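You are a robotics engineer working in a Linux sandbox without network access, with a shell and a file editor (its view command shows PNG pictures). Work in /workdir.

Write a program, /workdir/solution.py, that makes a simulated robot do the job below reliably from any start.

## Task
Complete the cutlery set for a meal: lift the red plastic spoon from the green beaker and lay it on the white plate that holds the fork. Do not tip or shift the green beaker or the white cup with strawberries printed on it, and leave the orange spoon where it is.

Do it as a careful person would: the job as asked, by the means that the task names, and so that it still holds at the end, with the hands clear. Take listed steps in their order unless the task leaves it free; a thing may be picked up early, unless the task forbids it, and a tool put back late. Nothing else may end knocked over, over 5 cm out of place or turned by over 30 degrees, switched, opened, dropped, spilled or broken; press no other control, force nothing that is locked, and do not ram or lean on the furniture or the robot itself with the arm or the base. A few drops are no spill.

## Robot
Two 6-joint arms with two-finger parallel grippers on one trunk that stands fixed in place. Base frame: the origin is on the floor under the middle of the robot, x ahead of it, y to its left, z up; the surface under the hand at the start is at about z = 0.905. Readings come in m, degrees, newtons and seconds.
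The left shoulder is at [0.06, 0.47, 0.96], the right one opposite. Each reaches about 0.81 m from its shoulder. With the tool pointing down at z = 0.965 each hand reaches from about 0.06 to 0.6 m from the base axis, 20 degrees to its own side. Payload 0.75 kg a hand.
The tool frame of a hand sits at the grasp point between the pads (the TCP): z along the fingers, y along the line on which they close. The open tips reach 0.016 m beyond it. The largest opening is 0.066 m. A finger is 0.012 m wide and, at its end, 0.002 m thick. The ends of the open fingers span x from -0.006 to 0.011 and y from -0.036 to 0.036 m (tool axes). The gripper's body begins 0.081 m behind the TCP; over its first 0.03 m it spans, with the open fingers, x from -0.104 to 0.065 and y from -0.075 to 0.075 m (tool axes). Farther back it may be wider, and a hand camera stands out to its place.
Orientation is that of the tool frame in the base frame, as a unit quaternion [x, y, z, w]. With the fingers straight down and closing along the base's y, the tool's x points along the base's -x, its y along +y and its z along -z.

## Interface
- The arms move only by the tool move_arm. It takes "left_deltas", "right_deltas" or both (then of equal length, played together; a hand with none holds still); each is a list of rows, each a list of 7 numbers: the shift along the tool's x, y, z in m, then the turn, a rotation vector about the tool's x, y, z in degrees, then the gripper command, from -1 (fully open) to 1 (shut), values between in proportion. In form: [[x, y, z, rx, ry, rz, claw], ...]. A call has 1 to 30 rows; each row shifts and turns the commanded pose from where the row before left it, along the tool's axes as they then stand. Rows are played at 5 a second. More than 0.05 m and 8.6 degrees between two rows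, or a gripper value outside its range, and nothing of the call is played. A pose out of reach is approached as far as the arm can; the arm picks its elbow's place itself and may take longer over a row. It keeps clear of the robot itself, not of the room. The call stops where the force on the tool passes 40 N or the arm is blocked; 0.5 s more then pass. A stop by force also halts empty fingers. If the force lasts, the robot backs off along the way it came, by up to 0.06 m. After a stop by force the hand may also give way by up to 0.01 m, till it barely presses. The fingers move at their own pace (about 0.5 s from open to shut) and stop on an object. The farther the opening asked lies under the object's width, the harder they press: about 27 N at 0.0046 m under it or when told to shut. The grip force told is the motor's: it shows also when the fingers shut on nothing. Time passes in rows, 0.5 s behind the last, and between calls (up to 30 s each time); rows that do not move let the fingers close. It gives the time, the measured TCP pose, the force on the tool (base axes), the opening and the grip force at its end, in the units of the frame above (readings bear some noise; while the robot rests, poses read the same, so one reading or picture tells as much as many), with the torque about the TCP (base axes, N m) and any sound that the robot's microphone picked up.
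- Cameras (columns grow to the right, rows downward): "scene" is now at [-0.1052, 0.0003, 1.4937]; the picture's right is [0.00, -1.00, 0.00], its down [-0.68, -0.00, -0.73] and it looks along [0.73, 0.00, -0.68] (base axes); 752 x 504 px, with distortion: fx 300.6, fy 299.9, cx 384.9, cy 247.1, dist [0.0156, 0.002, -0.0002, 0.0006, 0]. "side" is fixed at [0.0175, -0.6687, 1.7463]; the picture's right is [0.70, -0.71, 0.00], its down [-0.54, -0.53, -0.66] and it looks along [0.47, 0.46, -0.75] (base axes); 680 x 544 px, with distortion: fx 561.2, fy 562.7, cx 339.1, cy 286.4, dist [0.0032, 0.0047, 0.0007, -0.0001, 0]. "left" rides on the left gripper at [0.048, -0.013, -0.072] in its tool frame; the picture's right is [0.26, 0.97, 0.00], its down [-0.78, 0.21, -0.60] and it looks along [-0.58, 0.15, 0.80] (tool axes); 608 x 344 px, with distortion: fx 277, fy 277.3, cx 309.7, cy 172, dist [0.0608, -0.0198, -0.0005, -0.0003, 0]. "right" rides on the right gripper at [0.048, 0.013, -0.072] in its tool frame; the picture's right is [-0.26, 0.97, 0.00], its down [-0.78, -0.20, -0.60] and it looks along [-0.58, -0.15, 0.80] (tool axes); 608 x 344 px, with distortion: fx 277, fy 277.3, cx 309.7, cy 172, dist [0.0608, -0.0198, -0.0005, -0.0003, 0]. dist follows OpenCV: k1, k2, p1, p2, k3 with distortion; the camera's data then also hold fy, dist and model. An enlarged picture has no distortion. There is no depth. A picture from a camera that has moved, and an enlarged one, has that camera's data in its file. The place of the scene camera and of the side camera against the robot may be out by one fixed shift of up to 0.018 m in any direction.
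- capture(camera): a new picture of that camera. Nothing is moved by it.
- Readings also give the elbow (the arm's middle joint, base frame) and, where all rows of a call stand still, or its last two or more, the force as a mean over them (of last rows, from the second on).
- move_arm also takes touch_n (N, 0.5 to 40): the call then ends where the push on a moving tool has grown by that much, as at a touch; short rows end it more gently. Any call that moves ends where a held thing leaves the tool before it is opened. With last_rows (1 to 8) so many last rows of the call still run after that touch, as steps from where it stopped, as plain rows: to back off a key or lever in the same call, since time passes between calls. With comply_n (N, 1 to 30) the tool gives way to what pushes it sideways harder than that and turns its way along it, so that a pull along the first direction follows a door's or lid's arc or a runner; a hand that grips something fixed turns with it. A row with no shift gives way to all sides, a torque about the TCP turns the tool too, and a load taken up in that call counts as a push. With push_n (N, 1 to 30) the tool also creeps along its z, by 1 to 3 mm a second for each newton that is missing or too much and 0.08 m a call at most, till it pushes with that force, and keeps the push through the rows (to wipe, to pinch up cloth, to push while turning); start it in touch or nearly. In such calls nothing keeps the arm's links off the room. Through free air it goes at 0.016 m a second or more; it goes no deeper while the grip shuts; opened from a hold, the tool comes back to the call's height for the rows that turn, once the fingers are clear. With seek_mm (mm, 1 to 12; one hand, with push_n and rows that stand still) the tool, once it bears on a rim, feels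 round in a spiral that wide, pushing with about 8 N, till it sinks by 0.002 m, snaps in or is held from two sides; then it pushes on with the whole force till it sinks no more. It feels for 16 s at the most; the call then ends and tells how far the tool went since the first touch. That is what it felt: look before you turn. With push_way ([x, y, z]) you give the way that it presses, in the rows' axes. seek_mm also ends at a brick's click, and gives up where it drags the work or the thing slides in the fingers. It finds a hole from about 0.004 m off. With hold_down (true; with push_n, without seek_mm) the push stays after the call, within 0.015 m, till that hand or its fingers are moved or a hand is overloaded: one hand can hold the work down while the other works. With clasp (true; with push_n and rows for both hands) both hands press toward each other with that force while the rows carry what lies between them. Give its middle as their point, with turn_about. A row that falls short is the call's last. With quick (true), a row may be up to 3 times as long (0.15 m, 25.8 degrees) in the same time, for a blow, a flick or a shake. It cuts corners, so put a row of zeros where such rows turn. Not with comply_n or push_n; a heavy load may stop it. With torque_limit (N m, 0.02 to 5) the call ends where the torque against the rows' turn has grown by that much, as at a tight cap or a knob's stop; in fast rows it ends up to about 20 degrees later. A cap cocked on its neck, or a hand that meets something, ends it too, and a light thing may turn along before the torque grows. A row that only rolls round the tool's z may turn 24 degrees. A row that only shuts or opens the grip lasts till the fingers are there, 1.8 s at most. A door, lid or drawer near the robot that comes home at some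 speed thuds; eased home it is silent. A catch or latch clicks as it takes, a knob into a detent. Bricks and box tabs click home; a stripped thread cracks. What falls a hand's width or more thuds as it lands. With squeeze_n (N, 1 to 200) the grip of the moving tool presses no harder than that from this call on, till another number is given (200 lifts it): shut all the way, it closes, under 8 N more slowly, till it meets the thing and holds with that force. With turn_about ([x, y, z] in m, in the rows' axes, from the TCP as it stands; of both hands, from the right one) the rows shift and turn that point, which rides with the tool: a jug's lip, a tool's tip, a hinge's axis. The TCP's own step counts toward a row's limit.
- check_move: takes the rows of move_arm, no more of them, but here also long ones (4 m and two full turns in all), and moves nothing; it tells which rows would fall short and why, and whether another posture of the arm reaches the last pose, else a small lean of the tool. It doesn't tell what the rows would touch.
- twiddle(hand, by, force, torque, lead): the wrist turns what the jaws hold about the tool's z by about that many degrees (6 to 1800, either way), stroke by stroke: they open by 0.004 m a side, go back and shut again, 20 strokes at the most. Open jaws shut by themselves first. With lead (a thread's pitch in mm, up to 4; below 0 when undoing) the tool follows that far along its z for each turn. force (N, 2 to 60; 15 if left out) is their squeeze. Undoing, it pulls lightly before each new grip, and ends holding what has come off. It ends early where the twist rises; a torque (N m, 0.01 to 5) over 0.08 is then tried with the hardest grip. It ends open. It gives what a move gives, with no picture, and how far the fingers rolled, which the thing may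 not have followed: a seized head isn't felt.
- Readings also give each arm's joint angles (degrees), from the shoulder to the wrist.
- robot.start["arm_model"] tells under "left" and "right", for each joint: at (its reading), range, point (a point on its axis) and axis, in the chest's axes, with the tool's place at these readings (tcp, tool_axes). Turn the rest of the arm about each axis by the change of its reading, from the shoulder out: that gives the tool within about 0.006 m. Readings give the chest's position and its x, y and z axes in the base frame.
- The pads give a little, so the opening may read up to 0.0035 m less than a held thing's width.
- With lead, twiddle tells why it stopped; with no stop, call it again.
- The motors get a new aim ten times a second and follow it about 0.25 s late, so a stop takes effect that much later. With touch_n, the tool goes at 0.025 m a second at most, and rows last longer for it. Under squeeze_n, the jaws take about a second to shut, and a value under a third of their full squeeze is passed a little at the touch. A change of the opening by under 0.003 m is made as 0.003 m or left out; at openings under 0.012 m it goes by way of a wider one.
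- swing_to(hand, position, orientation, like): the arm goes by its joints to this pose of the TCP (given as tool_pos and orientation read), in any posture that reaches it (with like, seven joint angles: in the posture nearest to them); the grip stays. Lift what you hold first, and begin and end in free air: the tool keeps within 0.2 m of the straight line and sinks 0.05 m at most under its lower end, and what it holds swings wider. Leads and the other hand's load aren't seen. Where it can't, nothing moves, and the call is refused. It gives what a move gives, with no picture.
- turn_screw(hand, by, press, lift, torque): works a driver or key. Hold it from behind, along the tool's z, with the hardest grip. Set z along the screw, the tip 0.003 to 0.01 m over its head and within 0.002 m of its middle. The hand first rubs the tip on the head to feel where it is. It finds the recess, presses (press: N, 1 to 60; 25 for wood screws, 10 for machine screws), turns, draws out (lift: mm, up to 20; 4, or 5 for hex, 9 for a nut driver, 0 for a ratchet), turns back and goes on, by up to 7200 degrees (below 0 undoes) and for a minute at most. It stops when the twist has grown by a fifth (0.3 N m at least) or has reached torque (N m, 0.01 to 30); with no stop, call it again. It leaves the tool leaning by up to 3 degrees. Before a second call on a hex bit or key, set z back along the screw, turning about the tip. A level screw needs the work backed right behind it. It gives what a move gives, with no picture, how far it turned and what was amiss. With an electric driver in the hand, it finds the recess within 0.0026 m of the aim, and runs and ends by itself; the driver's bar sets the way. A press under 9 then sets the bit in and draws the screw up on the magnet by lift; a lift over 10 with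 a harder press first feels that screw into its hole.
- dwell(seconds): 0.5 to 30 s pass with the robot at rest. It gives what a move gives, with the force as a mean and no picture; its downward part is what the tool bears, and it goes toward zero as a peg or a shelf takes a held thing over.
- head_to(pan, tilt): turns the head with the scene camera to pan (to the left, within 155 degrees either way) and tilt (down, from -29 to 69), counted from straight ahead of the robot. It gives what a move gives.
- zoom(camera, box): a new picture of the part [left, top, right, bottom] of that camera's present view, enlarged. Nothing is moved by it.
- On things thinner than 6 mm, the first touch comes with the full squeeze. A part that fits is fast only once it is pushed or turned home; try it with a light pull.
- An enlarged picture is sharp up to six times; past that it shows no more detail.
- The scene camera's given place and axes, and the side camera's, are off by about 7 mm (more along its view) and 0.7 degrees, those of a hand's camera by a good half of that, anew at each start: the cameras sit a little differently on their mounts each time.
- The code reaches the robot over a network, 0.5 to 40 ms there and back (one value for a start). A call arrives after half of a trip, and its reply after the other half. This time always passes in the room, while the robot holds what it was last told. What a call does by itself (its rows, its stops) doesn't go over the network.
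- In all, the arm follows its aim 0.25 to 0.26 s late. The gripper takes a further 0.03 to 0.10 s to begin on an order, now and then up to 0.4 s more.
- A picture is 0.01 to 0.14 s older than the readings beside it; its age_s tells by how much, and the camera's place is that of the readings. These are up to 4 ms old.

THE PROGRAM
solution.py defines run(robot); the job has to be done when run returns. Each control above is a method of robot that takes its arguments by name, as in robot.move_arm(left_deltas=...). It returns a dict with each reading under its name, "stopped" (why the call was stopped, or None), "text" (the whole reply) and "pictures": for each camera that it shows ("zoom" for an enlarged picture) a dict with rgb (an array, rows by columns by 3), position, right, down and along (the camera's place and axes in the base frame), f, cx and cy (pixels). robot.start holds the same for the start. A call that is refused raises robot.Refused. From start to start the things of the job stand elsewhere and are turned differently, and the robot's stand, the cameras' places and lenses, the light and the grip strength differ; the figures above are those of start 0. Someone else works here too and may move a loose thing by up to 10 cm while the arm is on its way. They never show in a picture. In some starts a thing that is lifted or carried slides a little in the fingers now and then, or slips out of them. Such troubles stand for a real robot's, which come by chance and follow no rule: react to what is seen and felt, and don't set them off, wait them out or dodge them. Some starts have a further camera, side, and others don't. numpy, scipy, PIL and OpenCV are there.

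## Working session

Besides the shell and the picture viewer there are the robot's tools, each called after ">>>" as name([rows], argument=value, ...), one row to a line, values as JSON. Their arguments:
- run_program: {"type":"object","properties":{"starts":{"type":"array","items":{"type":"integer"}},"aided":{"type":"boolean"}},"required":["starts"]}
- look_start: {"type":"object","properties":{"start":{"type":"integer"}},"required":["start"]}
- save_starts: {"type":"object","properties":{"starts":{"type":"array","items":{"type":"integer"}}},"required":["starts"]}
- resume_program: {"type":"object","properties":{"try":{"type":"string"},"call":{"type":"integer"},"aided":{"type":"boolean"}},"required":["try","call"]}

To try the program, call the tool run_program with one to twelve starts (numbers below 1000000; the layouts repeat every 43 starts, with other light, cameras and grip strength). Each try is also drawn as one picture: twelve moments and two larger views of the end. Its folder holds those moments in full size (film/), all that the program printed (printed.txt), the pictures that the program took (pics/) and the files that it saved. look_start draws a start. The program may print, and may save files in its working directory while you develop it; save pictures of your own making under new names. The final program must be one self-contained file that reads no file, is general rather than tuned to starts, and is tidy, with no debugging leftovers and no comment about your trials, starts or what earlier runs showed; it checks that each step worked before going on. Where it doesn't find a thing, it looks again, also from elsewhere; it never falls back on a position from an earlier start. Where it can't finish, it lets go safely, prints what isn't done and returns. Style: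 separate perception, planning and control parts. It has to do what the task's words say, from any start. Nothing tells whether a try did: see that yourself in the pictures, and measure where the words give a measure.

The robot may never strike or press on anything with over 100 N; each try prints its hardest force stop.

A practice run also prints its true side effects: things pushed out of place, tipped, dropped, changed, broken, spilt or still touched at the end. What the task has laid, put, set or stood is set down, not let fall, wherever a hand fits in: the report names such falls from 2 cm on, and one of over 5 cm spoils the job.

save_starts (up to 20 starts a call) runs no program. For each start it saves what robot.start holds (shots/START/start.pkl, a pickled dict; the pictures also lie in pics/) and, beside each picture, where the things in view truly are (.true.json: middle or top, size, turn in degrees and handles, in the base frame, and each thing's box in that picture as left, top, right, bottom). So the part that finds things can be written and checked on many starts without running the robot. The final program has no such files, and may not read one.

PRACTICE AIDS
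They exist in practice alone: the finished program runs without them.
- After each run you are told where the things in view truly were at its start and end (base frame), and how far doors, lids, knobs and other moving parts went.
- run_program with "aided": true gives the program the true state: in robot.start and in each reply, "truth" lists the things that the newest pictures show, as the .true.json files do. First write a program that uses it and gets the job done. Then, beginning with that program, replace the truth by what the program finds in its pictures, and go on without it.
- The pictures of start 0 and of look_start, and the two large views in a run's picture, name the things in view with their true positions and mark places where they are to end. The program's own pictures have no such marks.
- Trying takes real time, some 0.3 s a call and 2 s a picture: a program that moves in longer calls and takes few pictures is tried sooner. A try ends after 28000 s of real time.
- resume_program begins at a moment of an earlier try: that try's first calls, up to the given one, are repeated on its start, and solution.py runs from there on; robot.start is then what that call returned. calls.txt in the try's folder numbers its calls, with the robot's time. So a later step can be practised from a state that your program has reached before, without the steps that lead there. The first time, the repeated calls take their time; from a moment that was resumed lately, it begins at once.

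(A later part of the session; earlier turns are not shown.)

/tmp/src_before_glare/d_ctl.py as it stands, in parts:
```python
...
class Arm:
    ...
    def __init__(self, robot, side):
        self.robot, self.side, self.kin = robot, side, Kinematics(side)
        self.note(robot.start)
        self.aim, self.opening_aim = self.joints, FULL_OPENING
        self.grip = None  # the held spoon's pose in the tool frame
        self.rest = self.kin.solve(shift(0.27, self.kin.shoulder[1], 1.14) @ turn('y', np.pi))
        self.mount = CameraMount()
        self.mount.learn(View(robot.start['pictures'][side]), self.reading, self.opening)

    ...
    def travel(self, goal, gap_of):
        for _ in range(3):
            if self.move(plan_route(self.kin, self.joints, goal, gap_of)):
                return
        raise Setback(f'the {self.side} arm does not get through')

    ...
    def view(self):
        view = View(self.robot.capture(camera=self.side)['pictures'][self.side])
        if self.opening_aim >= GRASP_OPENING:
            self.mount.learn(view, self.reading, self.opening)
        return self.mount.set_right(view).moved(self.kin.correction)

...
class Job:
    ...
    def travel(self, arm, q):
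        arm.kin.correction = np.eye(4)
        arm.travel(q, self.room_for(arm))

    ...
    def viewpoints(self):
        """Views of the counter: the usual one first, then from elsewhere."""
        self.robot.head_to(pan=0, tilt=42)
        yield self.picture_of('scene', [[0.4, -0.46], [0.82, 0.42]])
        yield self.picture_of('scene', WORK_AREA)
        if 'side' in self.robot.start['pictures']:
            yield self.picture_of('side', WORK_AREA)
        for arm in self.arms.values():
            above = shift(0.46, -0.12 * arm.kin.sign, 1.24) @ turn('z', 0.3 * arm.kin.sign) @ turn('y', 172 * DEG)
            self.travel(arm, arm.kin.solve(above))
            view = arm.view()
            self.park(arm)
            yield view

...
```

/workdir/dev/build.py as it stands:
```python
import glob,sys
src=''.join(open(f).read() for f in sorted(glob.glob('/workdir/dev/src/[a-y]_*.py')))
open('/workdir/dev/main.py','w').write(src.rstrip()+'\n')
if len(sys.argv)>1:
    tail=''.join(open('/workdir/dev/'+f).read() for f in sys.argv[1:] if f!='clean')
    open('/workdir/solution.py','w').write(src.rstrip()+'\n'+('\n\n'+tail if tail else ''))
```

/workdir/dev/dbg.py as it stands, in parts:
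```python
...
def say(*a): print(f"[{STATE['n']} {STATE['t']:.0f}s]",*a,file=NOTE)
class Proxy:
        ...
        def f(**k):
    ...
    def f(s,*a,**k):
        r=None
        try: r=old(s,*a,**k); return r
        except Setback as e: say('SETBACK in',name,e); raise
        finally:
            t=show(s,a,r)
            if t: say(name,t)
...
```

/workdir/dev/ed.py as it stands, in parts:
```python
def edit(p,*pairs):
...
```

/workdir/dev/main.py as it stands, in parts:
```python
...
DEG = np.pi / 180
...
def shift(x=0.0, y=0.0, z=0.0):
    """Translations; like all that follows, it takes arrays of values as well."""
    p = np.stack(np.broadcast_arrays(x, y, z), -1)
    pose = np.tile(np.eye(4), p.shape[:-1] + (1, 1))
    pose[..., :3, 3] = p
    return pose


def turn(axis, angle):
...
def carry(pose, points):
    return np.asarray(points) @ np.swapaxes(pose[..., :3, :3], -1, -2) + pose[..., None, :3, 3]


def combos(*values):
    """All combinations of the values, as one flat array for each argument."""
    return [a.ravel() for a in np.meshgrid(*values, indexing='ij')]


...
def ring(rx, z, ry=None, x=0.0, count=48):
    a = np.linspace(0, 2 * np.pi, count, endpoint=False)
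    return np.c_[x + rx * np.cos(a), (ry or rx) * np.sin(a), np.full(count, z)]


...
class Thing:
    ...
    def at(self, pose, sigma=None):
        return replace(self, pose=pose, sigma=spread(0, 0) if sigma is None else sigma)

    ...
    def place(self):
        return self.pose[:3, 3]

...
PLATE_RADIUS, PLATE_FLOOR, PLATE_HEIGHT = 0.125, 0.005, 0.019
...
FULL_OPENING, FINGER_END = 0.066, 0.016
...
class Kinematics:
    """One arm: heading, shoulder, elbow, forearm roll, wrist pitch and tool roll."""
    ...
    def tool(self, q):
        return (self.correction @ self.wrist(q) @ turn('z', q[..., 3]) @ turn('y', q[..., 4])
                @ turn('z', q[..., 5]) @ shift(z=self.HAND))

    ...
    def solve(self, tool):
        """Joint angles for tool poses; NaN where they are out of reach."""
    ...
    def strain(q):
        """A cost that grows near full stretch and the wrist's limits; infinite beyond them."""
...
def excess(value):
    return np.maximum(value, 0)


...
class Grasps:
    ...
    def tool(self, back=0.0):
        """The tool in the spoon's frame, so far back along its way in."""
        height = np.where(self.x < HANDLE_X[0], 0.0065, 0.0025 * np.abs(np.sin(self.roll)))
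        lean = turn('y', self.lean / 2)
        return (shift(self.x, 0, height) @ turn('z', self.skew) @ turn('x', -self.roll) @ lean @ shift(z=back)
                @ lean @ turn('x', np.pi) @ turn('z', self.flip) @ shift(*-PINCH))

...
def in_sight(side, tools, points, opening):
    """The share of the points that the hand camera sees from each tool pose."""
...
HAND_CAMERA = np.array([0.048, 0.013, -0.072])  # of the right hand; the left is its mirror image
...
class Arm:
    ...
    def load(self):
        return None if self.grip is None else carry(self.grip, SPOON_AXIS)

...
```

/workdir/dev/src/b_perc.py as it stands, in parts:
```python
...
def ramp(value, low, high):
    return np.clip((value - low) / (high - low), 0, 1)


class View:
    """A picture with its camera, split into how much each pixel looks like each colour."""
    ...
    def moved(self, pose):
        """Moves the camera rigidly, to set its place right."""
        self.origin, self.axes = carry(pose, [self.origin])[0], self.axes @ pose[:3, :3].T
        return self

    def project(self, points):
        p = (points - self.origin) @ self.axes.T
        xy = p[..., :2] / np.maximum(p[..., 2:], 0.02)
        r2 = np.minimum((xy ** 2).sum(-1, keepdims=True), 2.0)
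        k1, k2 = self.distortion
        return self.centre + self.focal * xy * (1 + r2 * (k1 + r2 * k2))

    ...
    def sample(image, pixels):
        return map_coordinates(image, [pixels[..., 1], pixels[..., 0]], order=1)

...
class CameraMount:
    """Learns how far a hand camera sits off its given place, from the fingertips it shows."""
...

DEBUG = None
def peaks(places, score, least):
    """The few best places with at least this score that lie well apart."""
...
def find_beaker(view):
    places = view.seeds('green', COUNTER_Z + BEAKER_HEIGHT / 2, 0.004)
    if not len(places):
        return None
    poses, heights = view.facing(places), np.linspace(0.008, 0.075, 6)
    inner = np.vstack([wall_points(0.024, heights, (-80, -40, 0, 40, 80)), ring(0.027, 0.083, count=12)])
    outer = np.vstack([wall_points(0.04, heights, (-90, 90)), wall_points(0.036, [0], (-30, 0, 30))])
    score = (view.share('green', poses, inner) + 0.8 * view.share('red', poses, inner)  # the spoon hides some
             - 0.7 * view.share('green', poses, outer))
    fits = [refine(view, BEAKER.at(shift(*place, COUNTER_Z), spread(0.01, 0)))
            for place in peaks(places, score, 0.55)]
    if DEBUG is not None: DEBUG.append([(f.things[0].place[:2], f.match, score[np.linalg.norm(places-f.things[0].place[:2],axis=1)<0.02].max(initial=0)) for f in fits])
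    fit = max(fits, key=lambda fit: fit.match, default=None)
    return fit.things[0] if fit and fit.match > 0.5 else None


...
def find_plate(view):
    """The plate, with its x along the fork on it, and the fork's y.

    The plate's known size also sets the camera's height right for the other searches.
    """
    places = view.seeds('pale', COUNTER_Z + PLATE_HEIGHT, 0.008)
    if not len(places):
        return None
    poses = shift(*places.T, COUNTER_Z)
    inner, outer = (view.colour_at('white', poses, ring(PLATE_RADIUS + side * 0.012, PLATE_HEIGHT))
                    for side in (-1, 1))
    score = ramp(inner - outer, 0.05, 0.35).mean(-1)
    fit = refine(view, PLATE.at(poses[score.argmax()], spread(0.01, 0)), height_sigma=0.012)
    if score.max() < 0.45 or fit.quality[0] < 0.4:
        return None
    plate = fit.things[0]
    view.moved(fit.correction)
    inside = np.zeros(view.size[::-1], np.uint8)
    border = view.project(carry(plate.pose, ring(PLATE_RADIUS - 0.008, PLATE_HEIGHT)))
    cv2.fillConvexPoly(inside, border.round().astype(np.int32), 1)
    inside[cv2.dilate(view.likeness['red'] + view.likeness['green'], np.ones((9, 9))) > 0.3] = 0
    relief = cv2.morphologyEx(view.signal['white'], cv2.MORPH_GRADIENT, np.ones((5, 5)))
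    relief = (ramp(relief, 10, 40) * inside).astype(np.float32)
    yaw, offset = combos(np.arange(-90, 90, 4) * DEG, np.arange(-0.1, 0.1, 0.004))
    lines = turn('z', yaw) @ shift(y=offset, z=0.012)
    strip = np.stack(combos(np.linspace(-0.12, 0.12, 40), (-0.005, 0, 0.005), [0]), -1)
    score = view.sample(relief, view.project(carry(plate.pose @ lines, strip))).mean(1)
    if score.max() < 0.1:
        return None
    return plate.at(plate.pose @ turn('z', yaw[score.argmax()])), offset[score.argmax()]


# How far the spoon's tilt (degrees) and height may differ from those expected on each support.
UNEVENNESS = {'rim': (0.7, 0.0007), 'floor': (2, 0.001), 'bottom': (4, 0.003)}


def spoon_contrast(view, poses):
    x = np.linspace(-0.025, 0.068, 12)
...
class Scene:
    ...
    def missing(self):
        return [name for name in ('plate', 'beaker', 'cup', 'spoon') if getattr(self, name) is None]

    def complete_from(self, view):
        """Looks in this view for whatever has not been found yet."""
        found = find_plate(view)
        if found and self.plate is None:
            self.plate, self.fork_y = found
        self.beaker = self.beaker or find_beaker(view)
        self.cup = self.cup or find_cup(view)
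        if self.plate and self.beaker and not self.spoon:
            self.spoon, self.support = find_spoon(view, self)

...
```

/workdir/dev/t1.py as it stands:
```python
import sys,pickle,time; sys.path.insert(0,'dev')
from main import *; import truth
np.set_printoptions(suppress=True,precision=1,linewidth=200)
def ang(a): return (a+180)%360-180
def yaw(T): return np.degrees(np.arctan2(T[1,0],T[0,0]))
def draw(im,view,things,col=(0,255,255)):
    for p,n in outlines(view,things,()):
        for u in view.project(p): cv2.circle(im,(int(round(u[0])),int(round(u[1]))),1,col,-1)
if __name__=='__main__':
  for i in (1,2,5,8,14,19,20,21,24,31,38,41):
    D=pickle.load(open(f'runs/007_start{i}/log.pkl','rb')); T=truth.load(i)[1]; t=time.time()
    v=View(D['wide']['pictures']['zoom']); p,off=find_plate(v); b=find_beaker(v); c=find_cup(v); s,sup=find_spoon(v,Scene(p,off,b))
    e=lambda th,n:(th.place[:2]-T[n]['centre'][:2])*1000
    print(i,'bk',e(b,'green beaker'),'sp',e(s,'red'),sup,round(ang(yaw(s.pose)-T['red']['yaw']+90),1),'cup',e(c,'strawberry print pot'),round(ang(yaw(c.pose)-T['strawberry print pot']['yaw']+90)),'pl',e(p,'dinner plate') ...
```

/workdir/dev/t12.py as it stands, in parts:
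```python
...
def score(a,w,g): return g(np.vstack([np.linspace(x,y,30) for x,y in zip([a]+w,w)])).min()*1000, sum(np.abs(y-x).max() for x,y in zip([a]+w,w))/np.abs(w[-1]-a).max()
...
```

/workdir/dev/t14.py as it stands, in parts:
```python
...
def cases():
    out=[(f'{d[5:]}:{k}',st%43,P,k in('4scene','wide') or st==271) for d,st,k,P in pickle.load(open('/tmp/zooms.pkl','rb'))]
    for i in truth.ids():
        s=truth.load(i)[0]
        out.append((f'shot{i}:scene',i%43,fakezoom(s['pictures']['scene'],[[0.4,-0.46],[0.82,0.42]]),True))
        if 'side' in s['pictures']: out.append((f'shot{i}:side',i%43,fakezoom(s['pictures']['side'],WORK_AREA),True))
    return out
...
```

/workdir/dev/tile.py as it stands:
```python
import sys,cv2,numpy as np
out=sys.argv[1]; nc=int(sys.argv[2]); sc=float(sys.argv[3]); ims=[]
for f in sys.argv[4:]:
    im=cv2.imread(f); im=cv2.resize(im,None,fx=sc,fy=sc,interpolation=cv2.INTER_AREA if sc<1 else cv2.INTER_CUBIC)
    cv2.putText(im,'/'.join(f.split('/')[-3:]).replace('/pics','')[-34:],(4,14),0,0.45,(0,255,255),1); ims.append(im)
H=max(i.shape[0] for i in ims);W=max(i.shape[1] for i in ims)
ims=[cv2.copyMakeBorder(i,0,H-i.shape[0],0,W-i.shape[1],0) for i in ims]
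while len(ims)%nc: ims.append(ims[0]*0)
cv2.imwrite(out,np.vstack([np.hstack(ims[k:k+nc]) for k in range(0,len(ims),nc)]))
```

```bash
cd /workdir && python3 - <<'E'
import sys; sys.path.insert(0,'dev'); from ed import edit
edit('b_perc.py',
("DEBUG = None\n",""),
("""    if DEBUG is not None: DEBUG.append([(f.things[0].place[:2], f.match, score[np.linalg.norm(places-f.things[0].place[:2],axis=1)<0.02].max(initial=0)) for f in fits])
""",""),
("fit and fit.match > 0.5 else","fit and fit.match > 0.56 else"))
E
python3 dev/build.py dbg.py; cat > /tmp/v.py <<'E'
import sys; sys.path.insert(0,'/workdir/dev')
from main import *
np.set_printoptions(suppress=True,precision=2,linewidth=200)
rng=np.random.default_rng(0)
for side,pts in (('right',[(x,y,z) for x in (0.47,0.72) for y in (-0.35,0.12) for z in (0.905,1.0)]),('left',[(x,y,z) for x in (0.47,0.74) for y in (-0.18,0.36) for z in (0.905,1.0)])):
    kin=Kinematics(side); pts=np.array(pts)
    q=np.c_[rng.uniform(10,70,200000)*kin.sign,rng.uniform(-25,40,200000),rng.uniform(40,120,200000),rng.uniform(-30,30,200000),rng.uniform(30,100,200000),rng.uniform(-90,90,200000)]*DEG
    q=np.round(q/DEG/5)*5*DEG
    tools=kin.tool(q)
    s=in_sight(side,tools,pts,FULL_OPENING)
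    cam=carry(tools,[HAND_CAMERA*(1,kin.sign,1)])[:,0]
    d=np.linalg.norm(cam-pts.mean(0),axis=1)
    cost=-10*s+kin.strain(q)+3*d+10*excess(1.22-tools[:,2,3])+np.abs(q[:,3])
    for k in np.argsort(cost)[:4]: print(side,q[k]/DEG,s[k].round(2),tools[k,:3,3],cam[k],d[k].round(2),tools[k,:3,2])
    print('rest',kin.solve(shift(0.27,kin.shoulder[1],1.14)@turn('y',np.pi))/DEG)
E
python3 /tmp/v.py
```

```text
right [ 20. -20.  85.  -5.  95. -65.] 0.95 [ 0.34 -0.39  1.2 ] [ 0.3  -0.43  1.26] 0.53 [ 0.35  0.03 -0.94]
right [ 10. -15.  80.  -0. 100. -80.] 0.94 [ 0.36 -0.42  1.2 ] [ 0.33 -0.47  1.26] 0.54 [ 0.25  0.04 -0.97]
right [ 10. -15.  85.   5.  95. -65.] 0.94 [ 0.37 -0.4   1.18] [ 0.33 -0.45  1.23] 0.51 [ 0.24  0.13 -0.96]
right [ 15. -25.  90.  -0.  95. -75.] 0.92 [ 0.32 -0.4   1.2 ] [ 0.28 -0.45  1.26] 0.55 [ 0.33  0.09 -0.94]
rest [  0.   -26.    99.76   0.   106.24   0.  ]
left [-20. -25.  80.  10. 100.  80.] 0.94 [0.31 0.41 1.25] [0.27 0.46 1.31] 0.62 [ 0.45  0.02 -0.89]
left [-15. -20.  85.  -0. 100.  60.] 0.92 [0.33 0.4  1.2 ] [0.29 0.45 1.26] 0.57 [ 0.25 -0.07 -0.97]
left [-25. -20.  80.  15.  95.  75.] 0.88 [0.35 0.39 1.24] [0.31 0.44 1.3 ] 0.57 [ 0.48  0.06 -0.88]
left [-15. -20.  90.   5.  85.  75.] 0.88 [0.37 0.4  1.18] [0.33 0.45 1.24] 0.54 [ 0.43 -0.03 -0.9 ]
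rest [  0.   -26.    99.76   0.   106.24   0.  ]
```

```bash
cd /workdir && python3 - <<'E'
import sys; sys.path.insert(0,'dev'); from ed import edit
edit('b_perc.py',
("""        found = find_plate(view)
        if found and self.plate is None:
            self.plate, self.fork_y = found
""","""        found = find_plate(view)
        if found and self.plate:
            view.moved(shift(*(self.plate.place - found[0].place)))  # to agree with the earlier views
        elif found:
            self.plate, self.fork_y = found
"""))
edit('d_ctl.py',
("""            above = shift(0.46, -0.12 * arm.kin.sign, 1.24) @ turn('z', 0.3 * arm.kin.sign) @ turn('y', 172 * DEG)
            self.travel(arm, arm.kin.solve(above))
""","""            self.travel(arm, arm.lookout)
"""),
("""        self.mount = CameraMount()
""","""        self.lookout = np.array([20, -15, 85, 0, 95, -65]) * self.kin.mirror * DEG  # overlooks the counter
        self.mount = CameraMount()
"""))
E
cat > dev/blind.py <<'E'
_cf=Scene.complete_from; BL={'n':0}
def cf(s,view):
    if view.origin[2]>1.4 and BL['n']<2 or (view.origin[2]>1.4 and not BL.get('hand')):
        BL['n']+=1; return
    _cf(s,view); say('view',view.origin*1000,'missing',s.missing())
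    if view.origin[2]<1.4 and not s.missing(): BL['hand']=True
    if view.origin[2]<1.4 and view.origin[1]>0: BL['hand']=True
Scene.complete_from=cf
E
python3 dev/build.py dbg.py blind.py; tail -12 solution.py
```

```text
    except Exception: traceback.print_exc(file=NOTE); print('CRASH')
    for t in STATE.get('truth',[]):
        if 'spoon' in t['name']: say('truth',t['centre'],t['tilt'])
    say('END'); pickle.dump((robot.start,LOG),open('log.pkl','wb'))
_cf=Scene.complete_from; BL={'n':0}
def cf(s,view):
    if view.origin[2]>1.4 and BL['n']<2 or (view.origin[2]>1.4 and not BL.get('hand')):
        BL['n']+=1; return
    _cf(s,view); say('view',view.origin*1000,'missing',s.missing())
    if view.origin[2]<1.4 and not s.missing(): BL['hand']=True
    if view.origin[2]<1.4 and view.origin[1]>0: BL['hand']=True
Scene.complete_from=cf
```

>>> run_program(starts=[271,282,283])

```text
start 271: the program ran to its end; ended at 136 s after 86 calls; force stops 0; side effects: none; picture: runs/020_start271/film.png
truly, at the start (base frame, m): baby spoon middle [0.597, -0.081, 0.993], turned -49.0 degrees; dinner plate middle [0.61, 0.15, 0.914], turned 90.0 degrees; green beaker middle [0.625, -0.057, 0.948], turned -49.0 degrees; strawberry print pot middle [0.654, -0.316, 0.955], turned -175.0 degrees; used green bowl middle [0.34, -0.86, 0.936], turned 130.0 degrees; fork middle [0.574, 0.198, 0.919], turned 89.0 degrees; dishwasher power button middle [0.212, -0.74, 0.771], slid to -0.0 (shut 0.0, open 0.002); used side plate middle [0.09, -0.9, 0.914], turned 130.0 degrees
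truly, at the end (base frame, m): baby spoon middle [0.61, 0.116, 0.914], turned 87.0 degrees; dinner plate middle [0.61, 0.15, 0.914], turned 90.0 degrees; green beaker middle [0.625, -0.057, 0.948], turned -49.0 degrees; strawberry print pot middle [0.654, -0.316, 0.955], turned -175.0 degrees; used green bowl middle [0.34, -0.86, 0.936], turned 130.0 degrees
truly, parts that move: dishwasher power button slides from 0 (shut) to 2 (open) mm: -0 at the start, -0 to -0 on the way, -0 at the end; thermometer power button slides from 0 (shut) to 3 (open) mm: -0 at the start, -0 to -0 on the way, -0 at the end; inner bench cabinet drawer slides from 0 (shut) to 380 (open) mm: 0 at the start, 0 to 0 on the way, 0 at the end; top end bench drawer slides from 0 (shut) to 380 (open) mm: 0 at the start, 0 to 0 on the way, 0 at the end; dial turns from 0 (shut) to 355 (open) degrees: 0 at the start, 0 to 0 on the way, 0 at the end
Setback: the right hand does not see the spoon where it should be
The red spoon lies on the plate.

start 282: the program ran to its end; ended at 115 s after 93 calls; force stops 0; side effects: none; picture: runs/020_start282/film.png
truly, at the start (base frame, m): baby spoon middle [0.655, -0.064, 0.993], turned 147.0 degrees; dinner plate middle [0.56, 0.15, 0.914], turned 90.0 degrees; green beaker middle [0.635, -0.095, 0.948], turned 147.0 degrees; strawberry print pot middle [0.506, -0.343, 0.955], turned -138.0 degrees; fork middle [0.524, 0.198, 0.919], turned 89.0 degrees; baby spoon middle [0.487, -0.322, 0.977], turned -138.0 degrees
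truly, at the end (base frame, m): baby spoon middle [0.561, 0.137, 0.913], turned -94.0 degrees; dinner plate middle [0.56, 0.15, 0.914], turned 90.0 degrees; green beaker middle [0.635, -0.095, 0.948], turned 147.0 degrees; strawberry print pot middle [0.506, -0.343, 0.955], turned -138.0 degrees; baby spoon middle [0.487, -0.322, 0.977], turned -138.0 degrees; fork middle [0.524, 0.198, 0.919], turned 89.0 degrees; used green bowl middle [0.29, -0.86, 0.936], turned 130.0 degrees
truly, parts that move: thermometer power button slides from 0 (shut) to 3 (open) mm: -0 at the start, -0 to -0 on the way, -0 at the end; inner bench cabinet drawer slides from 0 (shut) to 380 (open) mm: 0 at the start, 0 to 0 on the way, 0 at the end; top end bench drawer slides from 0 (shut) to 380 (open) mm: 0 at the start, 0 to 0 on the way, 0 at the end; dial turns from 0 (shut) to 355 (open) degrees: 0 at the start, 0 to 0 on the way, 0 at the end; label maker print button slides from 0 (shut) to 3 (open) mm: -0 at the start, -0 to -0 on the way, -0 at the end
Setback: the right hand does not see the spoon where it should be
The red spoon lies on the plate.

start 283: the program ran to its end; ended at 105 s after 79 calls; force stops 0; side effects: none; picture: runs/020_start283/film.png
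truly, at the start (base frame, m): baby spoon middle [0.524, -0.135, 0.993], turned -9.0 degrees; dinner plate middle [0.61, 0.15, 0.914], turned 90.0 degrees; green beaker middle [0.53, -0.098, 0.948], turned -9.0 degrees; strawberry print pot middle [0.654, -0.161, 0.955], turned 96.0 degrees; used green bowl middle [0.34, -0.86, 0.936], turned 130.0 degrees; fork middle [0.574, 0.198, 0.919], turned 89.0 degrees; used side plate middle [0.09, -0.9, 0.914], turned 130.0 degrees
truly, at the end (base frame, m): baby spoon middle [0.595, 0.14, 0.919], turned 36.0 degrees; dinner plate middle [0.61, 0.15, 0.914], turned 90.0 degrees; green beaker middle [0.53, -0.098, 0.948], turned -9.0 degrees; strawberry print pot middle [0.654, -0.161, 0.955], turned 96.0 degrees; used green bowl middle [0.34, -0.86, 0.936], turned 130.0 degrees
truly, parts that move: inner bench cabinet drawer slides from 0 (shut) to 380 (open) mm: 0 at the start, 0 to 0 on the way, 0 at the end; thermometer power button slides from 0 (shut) to 3 (open) mm: -0 at the start, -0 to -0 on the way, -0 at the end; top end bench drawer slides from 0 (shut) to 380 (open) mm: 0 at the start, 0 to 0 on the way, 0 at the end; dial turns from 0 (shut) to 355 (open) degrees: 0 at the start, 0 to 0 on the way, 0 at the end
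The red spoon lies on the plate.
```

```bash
cd /workdir && for s in 271 282 283; do echo == $s; grep -v "settle\|fit" runs/020_start$s/notes.txt | cut -c1-135; done
```

```text
== 271
[13 12s] view [ 315.4  418.2 1233.3] missing ['plate', 'spoon']
[17 19s] view [ 319.9 -415.6 1240.2] missing []
[17 19s] survey floor spoon[655.9  26.3 907.9] beaker[652.4 -84.7] cup[ 699.1 -381.7] plate[580.9 135.6]
[25 40s] view [-103.9   -0.1 1479.6] missing []
[25 40s] survey rim spoon[597.  -72.1 993. ] beaker[626.2 -47.5] cup[ 653.1 -306.3] plate[608.7 159.7]
[27 47s] TAKE right x50 roll0 lean42 flip0 skew0 cam [-1.8  1.8  2. ]
[37 60s] shut r first 0.0143 4.4s opening 13.3 force 33.6
[39 62s] check_grip r opening 13.3 pinch[50.  -0.1  2.3] roll1 lean42 skew0
[41 69s] check_grip r opening 13.3 pinch[50.9  0.   2.9] roll1 lean42 skew0
[44 77s] TAKE left x-4 roll5 lean-27 flip0 skew0 cam [-2.4 -3.6  2. ]
[53 89s] shut l first 0.0093 4.3s opening 8.6 force 32.4
[54 89s] check_grip l opening 8.6 pinch[-3.3  0.1 -0.2] roll-0 lean-27 skew-0
[61 103s] check_grip l opening 8.6 pinch[-4.4  0.5 -1.1] roll-1 lean-28 skew0
[64 112s] check_grip l opening 8.6 pinch[-5.6 -0.7  1.3] roll1 lean-29 skew-0
[76 121s] touch_down l None read z 0.9257 corrected [591.2 126.2 923.8]
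[78 123s] ease_off z 0.9267
[80 126s] lay done
[86 136s] view [-111.2   -4.3 1479.3] missing []
[86 136s] survey floor spoon[600.7 121.8 913.9] beaker[618.6 -51.7] cup[ 648.5 -309.3] plate[601.  155.4]
[86 136s] END
== 282
[13 12s] view [ 317.   422.1 1236. ] missing []
[13 12s] survey floor spoon[ 483.2 -420.3  907.6] beaker[ 629.2 -110.5] cup[ 487.8 -344.8] plate[558.4 143.2]
[20 21s] view [-103.9    0.  1485.1] missing []
[20 21s] survey rim spoon[650.7 -65.9 993. ] beaker[631.7 -94.4] cup[ 497.2 -336.1] plate[563.  150.4]
[22 27s] TAKE right x-40 roll0 lean-48 flip1 skew-6 cam [3.  2.4 4. ]
[40 49s] shut r first 0.0252 3.2s opening 24.3 force 29.6
[42 52s] check_grip r opening 24.3 pinch[-43.3   0.4   4.6] roll2 lean-47 skew0
[44 56s] check_grip r opening 24.3 pinch[-42.1   0.7   4.1] roll4 lean-47 skew-0
[46 61s] TAKE left x60 roll0 lean18 flip0 skew0 cam [ 1.8  1.2 -8. ]
[60 79s] shut l first 0.015 3.9s opening 14.1 force 33.3
[61 79s] check_grip l opening 14.1 pinch[61.2 -0.2  0.1] roll-2 lean18 skew-0
[67 89s] check_grip l opening 14.1 pinch[61.8 -0.4  0.9] roll-2 lean18 skew-0
[69 93s] check_grip l opening 14.1 pinch[63.7 -0.5  2.1] roll-1 lean18 skew-0
[82 102s] touch_down l None read z 0.9287 corrected [503.2 143.8 925.7]
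[85 105s] ease_off z 0.9295
[87 108s] lay done
[93 115s] view [-100.9    1.1 1486.2] missing []
[93 115s] survey floor spoon[569.3 138.6 912.5] beaker[635.9 -93.4] cup[ 500.2 -336.2] plate[567.5 151.8]
[93 115s] END
== 283
[13 12s] view [ 312.8  421.  1247.3] missing []
[13 12s] survey rim spoon[ 540.8 -137.1  993. ] beaker[544.3 -98.3] cup[ 668.2 -153.9] plate[611.4 156.1]
[15 21s] TAKE right x50 roll0 lean36 flip1 skew0 cam [ 0.6 -1.2  6. ]
[28 38s] shut r first 0.0139 3.9s opening 13.2 force 25.3
[30 40s] check_grip r opening 13.2 pinch[51.4  0.2 -0.6] roll-0 lean33 skew1
[32 45s] check_grip r opening 13.2 pinch[50.5 -0.2  0.4] roll0 lean34 skew0
[34 51s] TAKE left x-12 roll0 lean-27 flip1 skew0 cam [ -1.2   3.6 -14. ]
[47 67s] shut l first 0.0082 4.5s opening 8.2 force 15.4
[48 67s] check_grip l opening 8.2 pinch[-11.8   0.5  -0.5] roll-2 lean-27 skew1
[54 79s] check_grip l opening 8.2 pinch[-11.3   1.1   0.5] roll-4 lean-27 skew2
[56 82s] check_grip l opening 8.2 pinch[-12.1   0.3   0.1] roll-1 lean-27 skew1
[69 92s] touch_down l None read z 0.9279 corrected [578.9 156.  928.6]
[71 94s] ease_off z 0.9289
[73 97s] lay done
[79 105s] view [-121.1    3.6 1494.2] missing []
[79 105s] survey floor spoon[595.1 152.1 912.6] beaker[525.1 -87.7] cup[ 648.6 -152.8] plate[601.7 160. ]
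[79 105s] END
```

View /workdir/runs/020_start283/film.png

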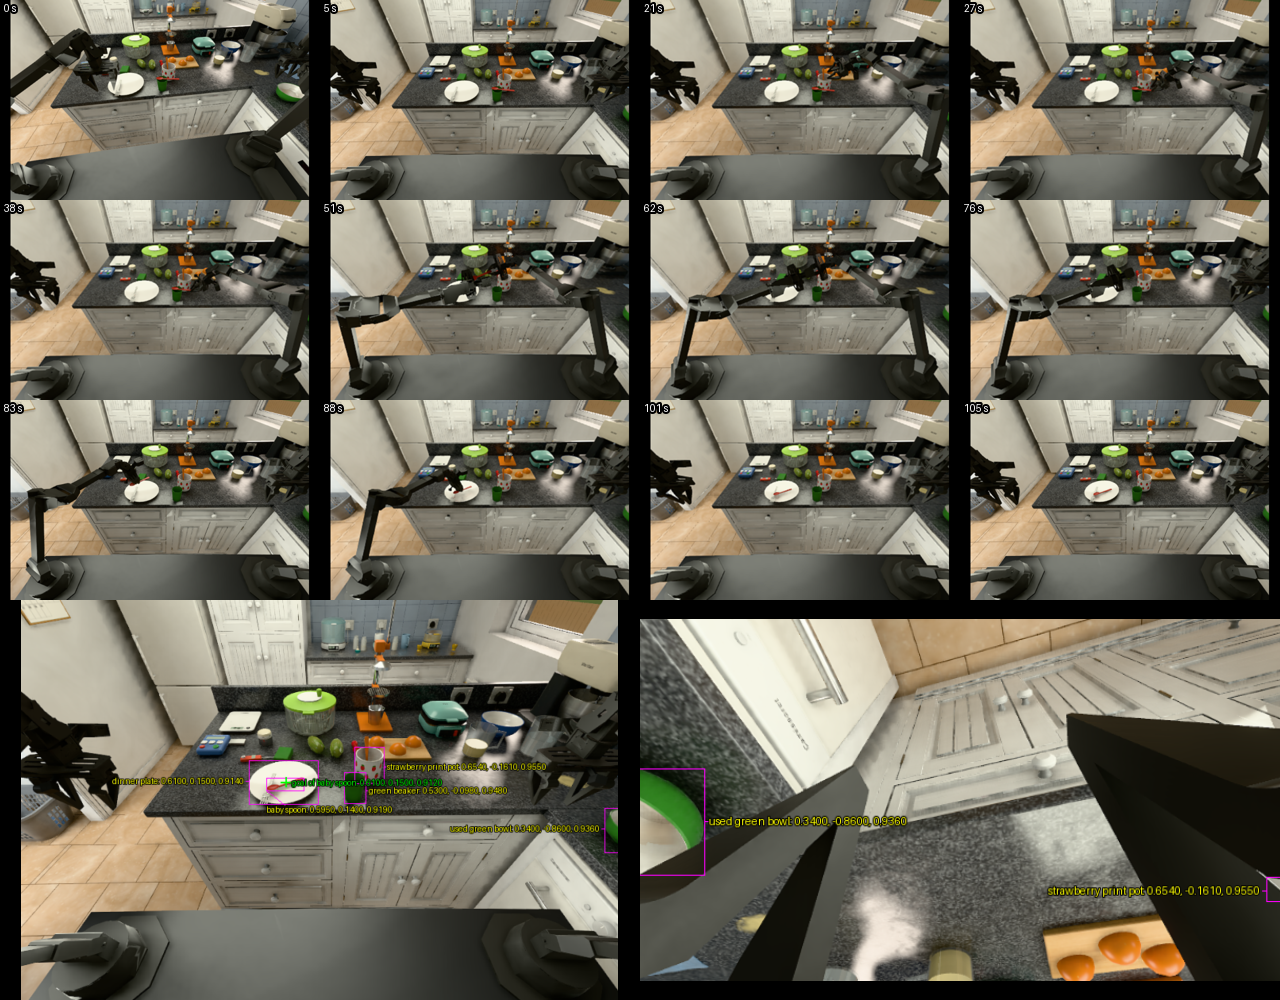

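```bash
cd /workdir && ls runs/020_start283/pics | tail -14; grep  "settle\|fit" runs/020_start283/notes.txt | tail -12| cut -c1-170; python3 - <<'E'
import cv2,glob
fs=sorted(glob.glob('/workdir/runs/020_start283/pics/*zoom.png')); im=cv2.imread(fs[-1]); cv2.imwrite('/tmp/a.png',cv2.resize(im[150:350,120:420],None,fx=2.2,fy=2.2,interpolation=cv2.INTER_CUBIC))
E
python3 dev/tile.py /tmp/t.png 2 1 /tmp/a.png $(ls runs/020_start283/fit*.jpg | tail -3)
```

```text
065_left.json
065_left.png
068_left.json
068_left.png
069_scene.json
069_scene.png
070_zoom.json
070_zoom.png
071_left.json
071_left.png
093_scene.json
093_scene.png
094_zoom.json
094_zoom.png
[42 58s]   fit11 r27 q [96.] [75] d [-0.3 -0.2 -0.1] [-0.1  0.1 -0.1]
[44 62s] settle l q[-52.  34.  59.  55.  43.  -5.] miss[ 0.   0.3 -0.7] lag[ 0.1 -0.4 -0.1  0.5 -0.3 -0.4]
[45 62s]   fit12 r21 q [96.] [79] d [-0.7 -0.3  0.2] [-0.1  0.  -0.1]
[45 62s] settle l q[-52.  34.  59.  55.  43.  -5.] miss[-1.6 -0.4  0.3] lag[ 0.1 -0.4 -0.1  0.5 -0.3 -0.4]
[48 67s]   fit13 r40 q [88.] [41] d [0.3 0.5 0.4] [0.4 0.1 0.9]
[48 67s]   fit14 r40 q [88.] [41] d [0.3 0.5 0.4] [0.4 0.1 0.9]
[54 79s]   fit15 r40 q [88.] [41] d [-0.1  1.1 -1. ] [ 0.9 -0.2  2.3]
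[54 79s]   fit16 r40 q [88.] [40] d [-0.3  0.6 -0.9] [ 0.6 -0.3  1.3]
[56 82s]   fit17 r40 q [100.] [40] d [0.4 0.3 0.2] [ 0.3 -0.3  0.7]
[56 82s]   fit18 r40 q [100.] [40] d [ 0.3 -0.7  0.5] [-0.7 -0.3 -1.4]
[59 82s]   fit19 r99 q [100.] [53] d [ 5.  -5.5 -5. ] [-1.   1.6  0.7]
[60 85s] settle l q[-29.  38.  58.  -9.  58.  28.] miss[ 0.2 -1.1  1.3] lag[ 0.1 -0.5 -0.6  0.  -0.  -0.2]
```

View /tmp/t.png

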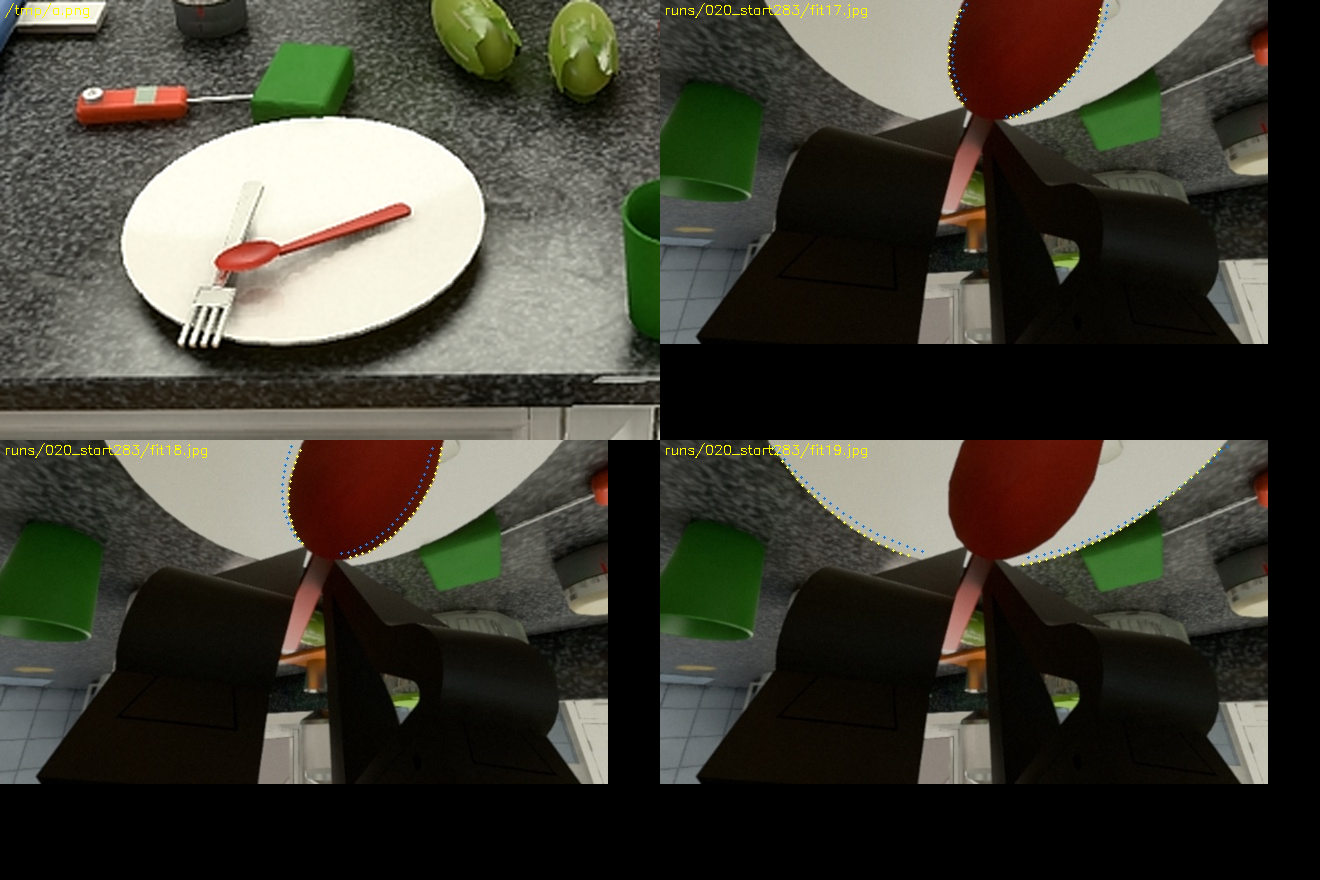

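```bash
cd /workdir && cat > dev/t17.py <<'E'
import sys; sys.path.insert(0,'dev')
from t14 import *
from t1 import draw
fs=[]
for d in sys.argv[1:]:
    start,LOG=pickle.load(open(d+'/log.pkl','rb'))
    for j,(n,k,r) in enumerate(LOG[:18]):
        if n=='capture' and k['camera'] in('left','right') and r['pictures'][k['camera']]['position'][0]<0.36:
            P=r['pictures'][k['camera']]; v=View(P); sc=Scene(); sc.complete_from(v)
            im=np.ascontiguousarray(np.asarray(P['rgb'])[...,::-1]); draw(im,v,[t for t in (sc.spoon,sc.beaker,sc.cup,sc.plate) if t])
            if sc.plate:
                a,b=v.project(sc.fork).astype(int); cv2.line(im,tuple(map(int,a)),tuple(map(int,b)),(255,0,255),1)
            f=f"/tmp/{d[-3:]}_{j}.png"; cv2.imwrite(f,im); fs.append(f); print(d,j,sc.missing(),sc.support)
import os; os.system('python3 dev/tile.py /tmp/t.png 2 1.2 '+' '.join(fs))
E
python3 dev/t17.py runs/020_start*
```

```text
runs/020_start271 10 ['plate', 'spoon'] None
runs/020_start271 14 [] rim
runs/020_start282 10 [] floor
runs/020_start283 10 [] rim
```

View /tmp/t.png

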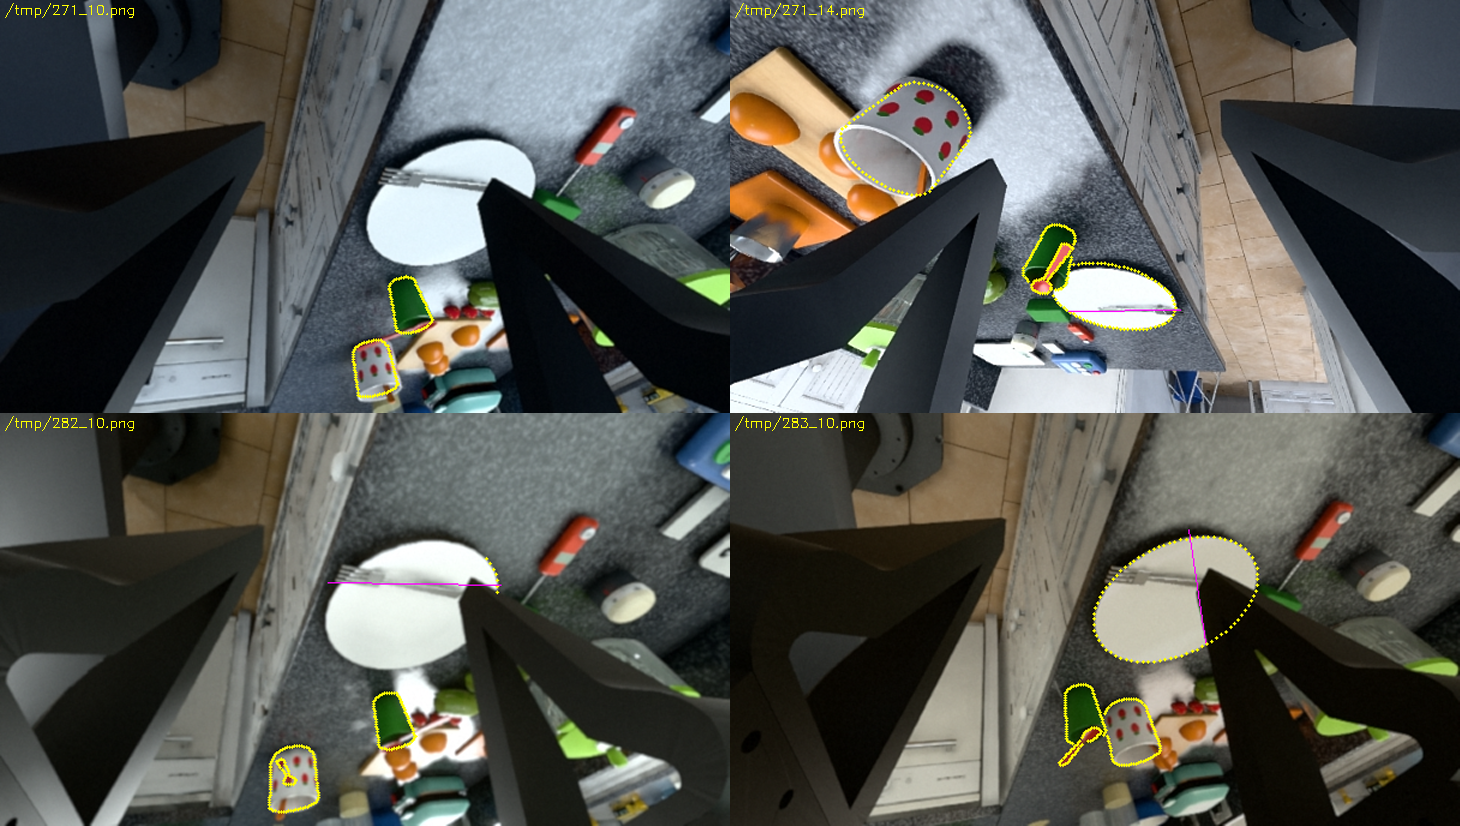

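```bash
cd /workdir && python3 - <<'E'
import sys; sys.path.insert(0,'dev'); from ed import edit
edit('b_perc.py',
(("""    plate = fit.things[0]
    view.moved(fit.correction)
""","""

# How far the spoon's tilt"""),
"""    view.moved(fit.correction)
    return find_fork(view, fit.things[0])


def find_fork(view, plate):
    \"\"\"The plate turned so that its x runs along the fork on it, and the fork's y.\"\"\"
    inside = np.zeros(view.size[::-1], np.uint8)
    border = view.project(carry(plate.pose, ring(PLATE_RADIUS - 0.008, PLATE_HEIGHT)))
    cv2.fillConvexPoly(inside, border.round().astype(np.int32), 1)
    gripper = cv2.morphologyEx(1 - view.likeness['pale'], cv2.MORPH_OPEN, np.ones((7, 7))) > 0.95
    inside[cv2.dilate(view.likeness['red'] + view.likeness['green'] + gripper, np.ones((11, 11))) > 0.3] = 0
    relief = cv2.morphologyEx(view.signal['white'], cv2.MORPH_GRADIENT, np.ones((5, 5)))
    relief = (ramp(relief, 10, 40) * inside).astype(np.float32)
    yaw, offset = combos(np.arange(-90, 90, 4) * DEG, np.arange(-0.1, 0.1, 0.004))
    lines = turn('z', yaw) @ shift(y=offset, z=0.012)
    strip = np.stack(combos(np.linspace(-0.12, 0.12, 40), (-0.005, 0, 0.005), [0]), -1)
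    score = view.sample(relief, view.project(carry(plate.pose @ lines, strip))).mean(1)
    if score.max() < 0.1:
        return None
    return plate.at(plate.pose @ turn('z', yaw[score.argmax()])), offset[score.argmax()]
"""),
("""    \"\"\"The plate, with its x along the fork on it, and the fork's y.

    The plate's known size""","""    \"\"\"The plate that holds the fork, as find_fork gives it.

    The plate's known size"""))
E
sed -n '/^def find_plate/,/^def spoon_contrast/p' dev/src/b_perc.py; python3 dev/build.py dbg.py
cat > dev/t18.py <<'E'
import sys,glob; sys.path.insert(0,'dev')
from t14 import *
def two(j):
    name,lay,P,first=C[j]
    v=View(P); sc=Scene(); sc.complete_from(v)
    if not sc.spoon: return name,None
    return name,(sc.support,round(float(spoon_contrast(v,sc.spoon.pose)),2),(sc.spoon.place[:2]*1000).round(),round(float(np.linalg.norm(sc.spoon.place[:2]-sc.plate.place[:2])),2),np.linalg.norm(sc.spoon.place[:2]-TR[lay]['red']['centre'][:2])<0.05)
C=[c for c in cases() if not (c[0].startswith('shot') and 'scene' in c[0])]; TR={i:truth.load(i)[1] for i in range(43)}
for d in glob.glob('runs/020*'):
    start,LOG=pickle.load(open(d+'/log.pkl','rb'))
    for j,(n,k,r) in enumerate(LOG[:18]):
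        if n=='capture' and k['camera'] in('left','right') and r['pictures'][k['camera']]['position'][0]<0.36: C.append((f'{d[5:]}:hand{j}',int(d[-3:])%43,r['pictures'][k['camera']],True))
with Pool(2) as p: R=[r for r in p.map(two,range(len(C)),4) if r[1]]
for r in sorted(R,key=lambda r:r[1][1])[:32]: print(r)
print(len(R))
E
OMP_NUM_THREADS=1 python3 dev/t18.py
```

```text
def find_plate(view):
    """The plate that holds the fork, as find_fork gives it.

    The plate's known size also sets the camera's height right for the other searches.
    """
    places = view.seeds('pale', COUNTER_Z + PLATE_HEIGHT, 0.008)
    if not len(places):
        return None
    poses = shift(*places.T, COUNTER_Z)
    inner, outer = (view.colour_at('white', poses, ring(PLATE_RADIUS + side * 0.012, PLATE_HEIGHT))
                    for side in (-1, 1))
    score = ramp(inner - outer, 0.05, 0.35).mean(-1)
    fit = refine(view, PLATE.at(poses[score.argmax()], spread(0.01, 0)), height_sigma=0.012)
    if score.max() < 0.45 or fit.quality[0] < 0.4:
        return None
    view.moved(fit.correction)
    return find_fork(view, fit.things[0])


def find_fork(view, plate):
    """The plate turned so that its x runs along the fork on it, and the fork's y."""
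    inside = np.zeros(view.size[::-1], np.uint8)
    border = view.project(carry(plate.pose, ring(PLATE_RADIUS - 0.008, PLATE_HEIGHT)))
    cv2.fillConvexPoly(inside, border.round().astype(np.int32), 1)
    gripper = cv2.morphologyEx(1 - view.likeness['pale'], cv2.MORPH_OPEN, np.ones((7, 7))) > 0.95
    inside[cv2.dilate(view.likeness['red'] + view.likeness['green'] + gripper, np.ones((11, 11))) > 0.3] = 0
    relief = cv2.morphologyEx(view.signal['white'], cv2.MORPH_GRADIENT, np.ones((5, 5)))
    relief = (ramp(relief, 10, 40) * inside).astype(np.float32)
    yaw, offset = combos(np.arange(-90, 90, 4) * DEG, np.arange(-0.1, 0.1, 0.004))
    lines = turn('z', yaw) @ shift(y=offset, z=0.012)
    strip = np.stack(combos(np.linspace(-0.12, 0.12, 40), (-0.005, 0, 0.005), [0]), -1)
    score = view.sample(relief, view.project(carry(plate.pose @ lines, strip))).mean(1)
    if score.max() < 0.1:
        return None
    return plate.at(plate.pose @ turn('z', yaw[score.argmax()])), offset[score.argmax()]


# How far the spoon's tilt (degrees) and height may differ from those expected on each support.
UNEVENNESS = {'rim': (0.7, 0.0007), 'floor': (2, 0.001), 'bottom': (4, 0.003)}


def spoon_contrast(view, poses):
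('009_start19:74scene', ('rim', 0.59, array([649., -97.]), 0.25, np.True_))
('009_start19:82scene', ('rim', 0.59, array([649., -97.]), 0.25, np.True_))
('009_start19:4scene', ('rim', 0.6, array([649., -97.]), 0.25, np.True_))
('009_start19:7scene', ('rim', 0.6, array([649., -97.]), 0.25, np.True_))
('009_start19:15scene', ('rim', 0.6, array([649., -97.]), 0.25, np.True_))
('009_start19:23scene', ('rim', 0.6, array([649., -97.]), 0.25, np.True_))
('009_start19:31scene', ('rim', 0.6, array([649., -97.]), 0.25, np.True_))
('009_start19:39scene', ('rim', 0.6, array([649., -97.]), 0.25, np.True_))
('009_start19:47scene', ('rim', 0.6, array([649., -97.]), 0.25, np.True_))
('009_start19:55scene', ('rim', 0.6, array([649., -97.]), 0.25, np.True_))
('009_start19:63scene', ('rim', 0.6, array([649., -97.]), 0.25, np.True_))
('009_start19:71scene', ('rim', 0.6, array([649., -97.]), 0.25, np.True_))
('020_start282:hand10', ('floor', 0.6, array([ 490., -433.]), 0.58, np.False_))
('007_start19:wide', ('rim', 0.61, array([649., -97.]), 0.25, np.True_))
('010_start19:4scene', ('rim', 0.61, array([648., -97.]), 0.25, np.True_))
('shot29:side', ('rim', 0.62, array([506., -22.]), 0.27, np.True_))
('013_start46:45scene', ('floor', 0.64, array([562., 194.]), 0.02, np.False_))
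('shot1017:side', ('rim', 0.64, array([428., -17.]), 0.26, np.True_))
('013_start62:4scene', ('rim', 0.65, array([ 694., -102.]), 0.25, np.True_))
('017_start66:4scene', ('rim', 0.65, array([623., -46.]), 0.25, np.True_))
('011_start152:4scene', ('rim', 0.66, array([627., -37.]), 0.25, np.True_))
('017_start124:4scene', ('rim', 0.67, array([659., -95.]), 0.25, np.True_))
('shot31:side', ('rim', 0.67, array([648., -41.]), 0.22, np.True_))
('008_start6:4scene', ('rim', 0.68, array([622., -21.]), 0.22, np.True_))
('018_start259:4scene', ('rim', 0.68, array([ 663., -100.]), 0.27, np.True_))
('020_start283:hand10', ('rim', 0.68, array([ 546., -141.]), 0.3, np.True_))
('014_start81:4scene', ('rim', 0.69, array([661., -85.]), 0.25, np.True_))
('017_start49:4scene', ('rim', 0.69, array([624., -17.]), 0.22, np.True_))
('shot1018:side', ('rim', 0.69, array([516., -24.]), 0.25, np.True_))
('shot15:side', ('rim', 0.7, array([471., -55.]), 0.28, np.True_))
('007_start1:wide', ('rim', 0.71, array([ 646., -110.]), 0.26, np.True_))
('007_start38:wide', ('rim', 0.71, array([668., -72.]), 0.25, np.True_))
301
```

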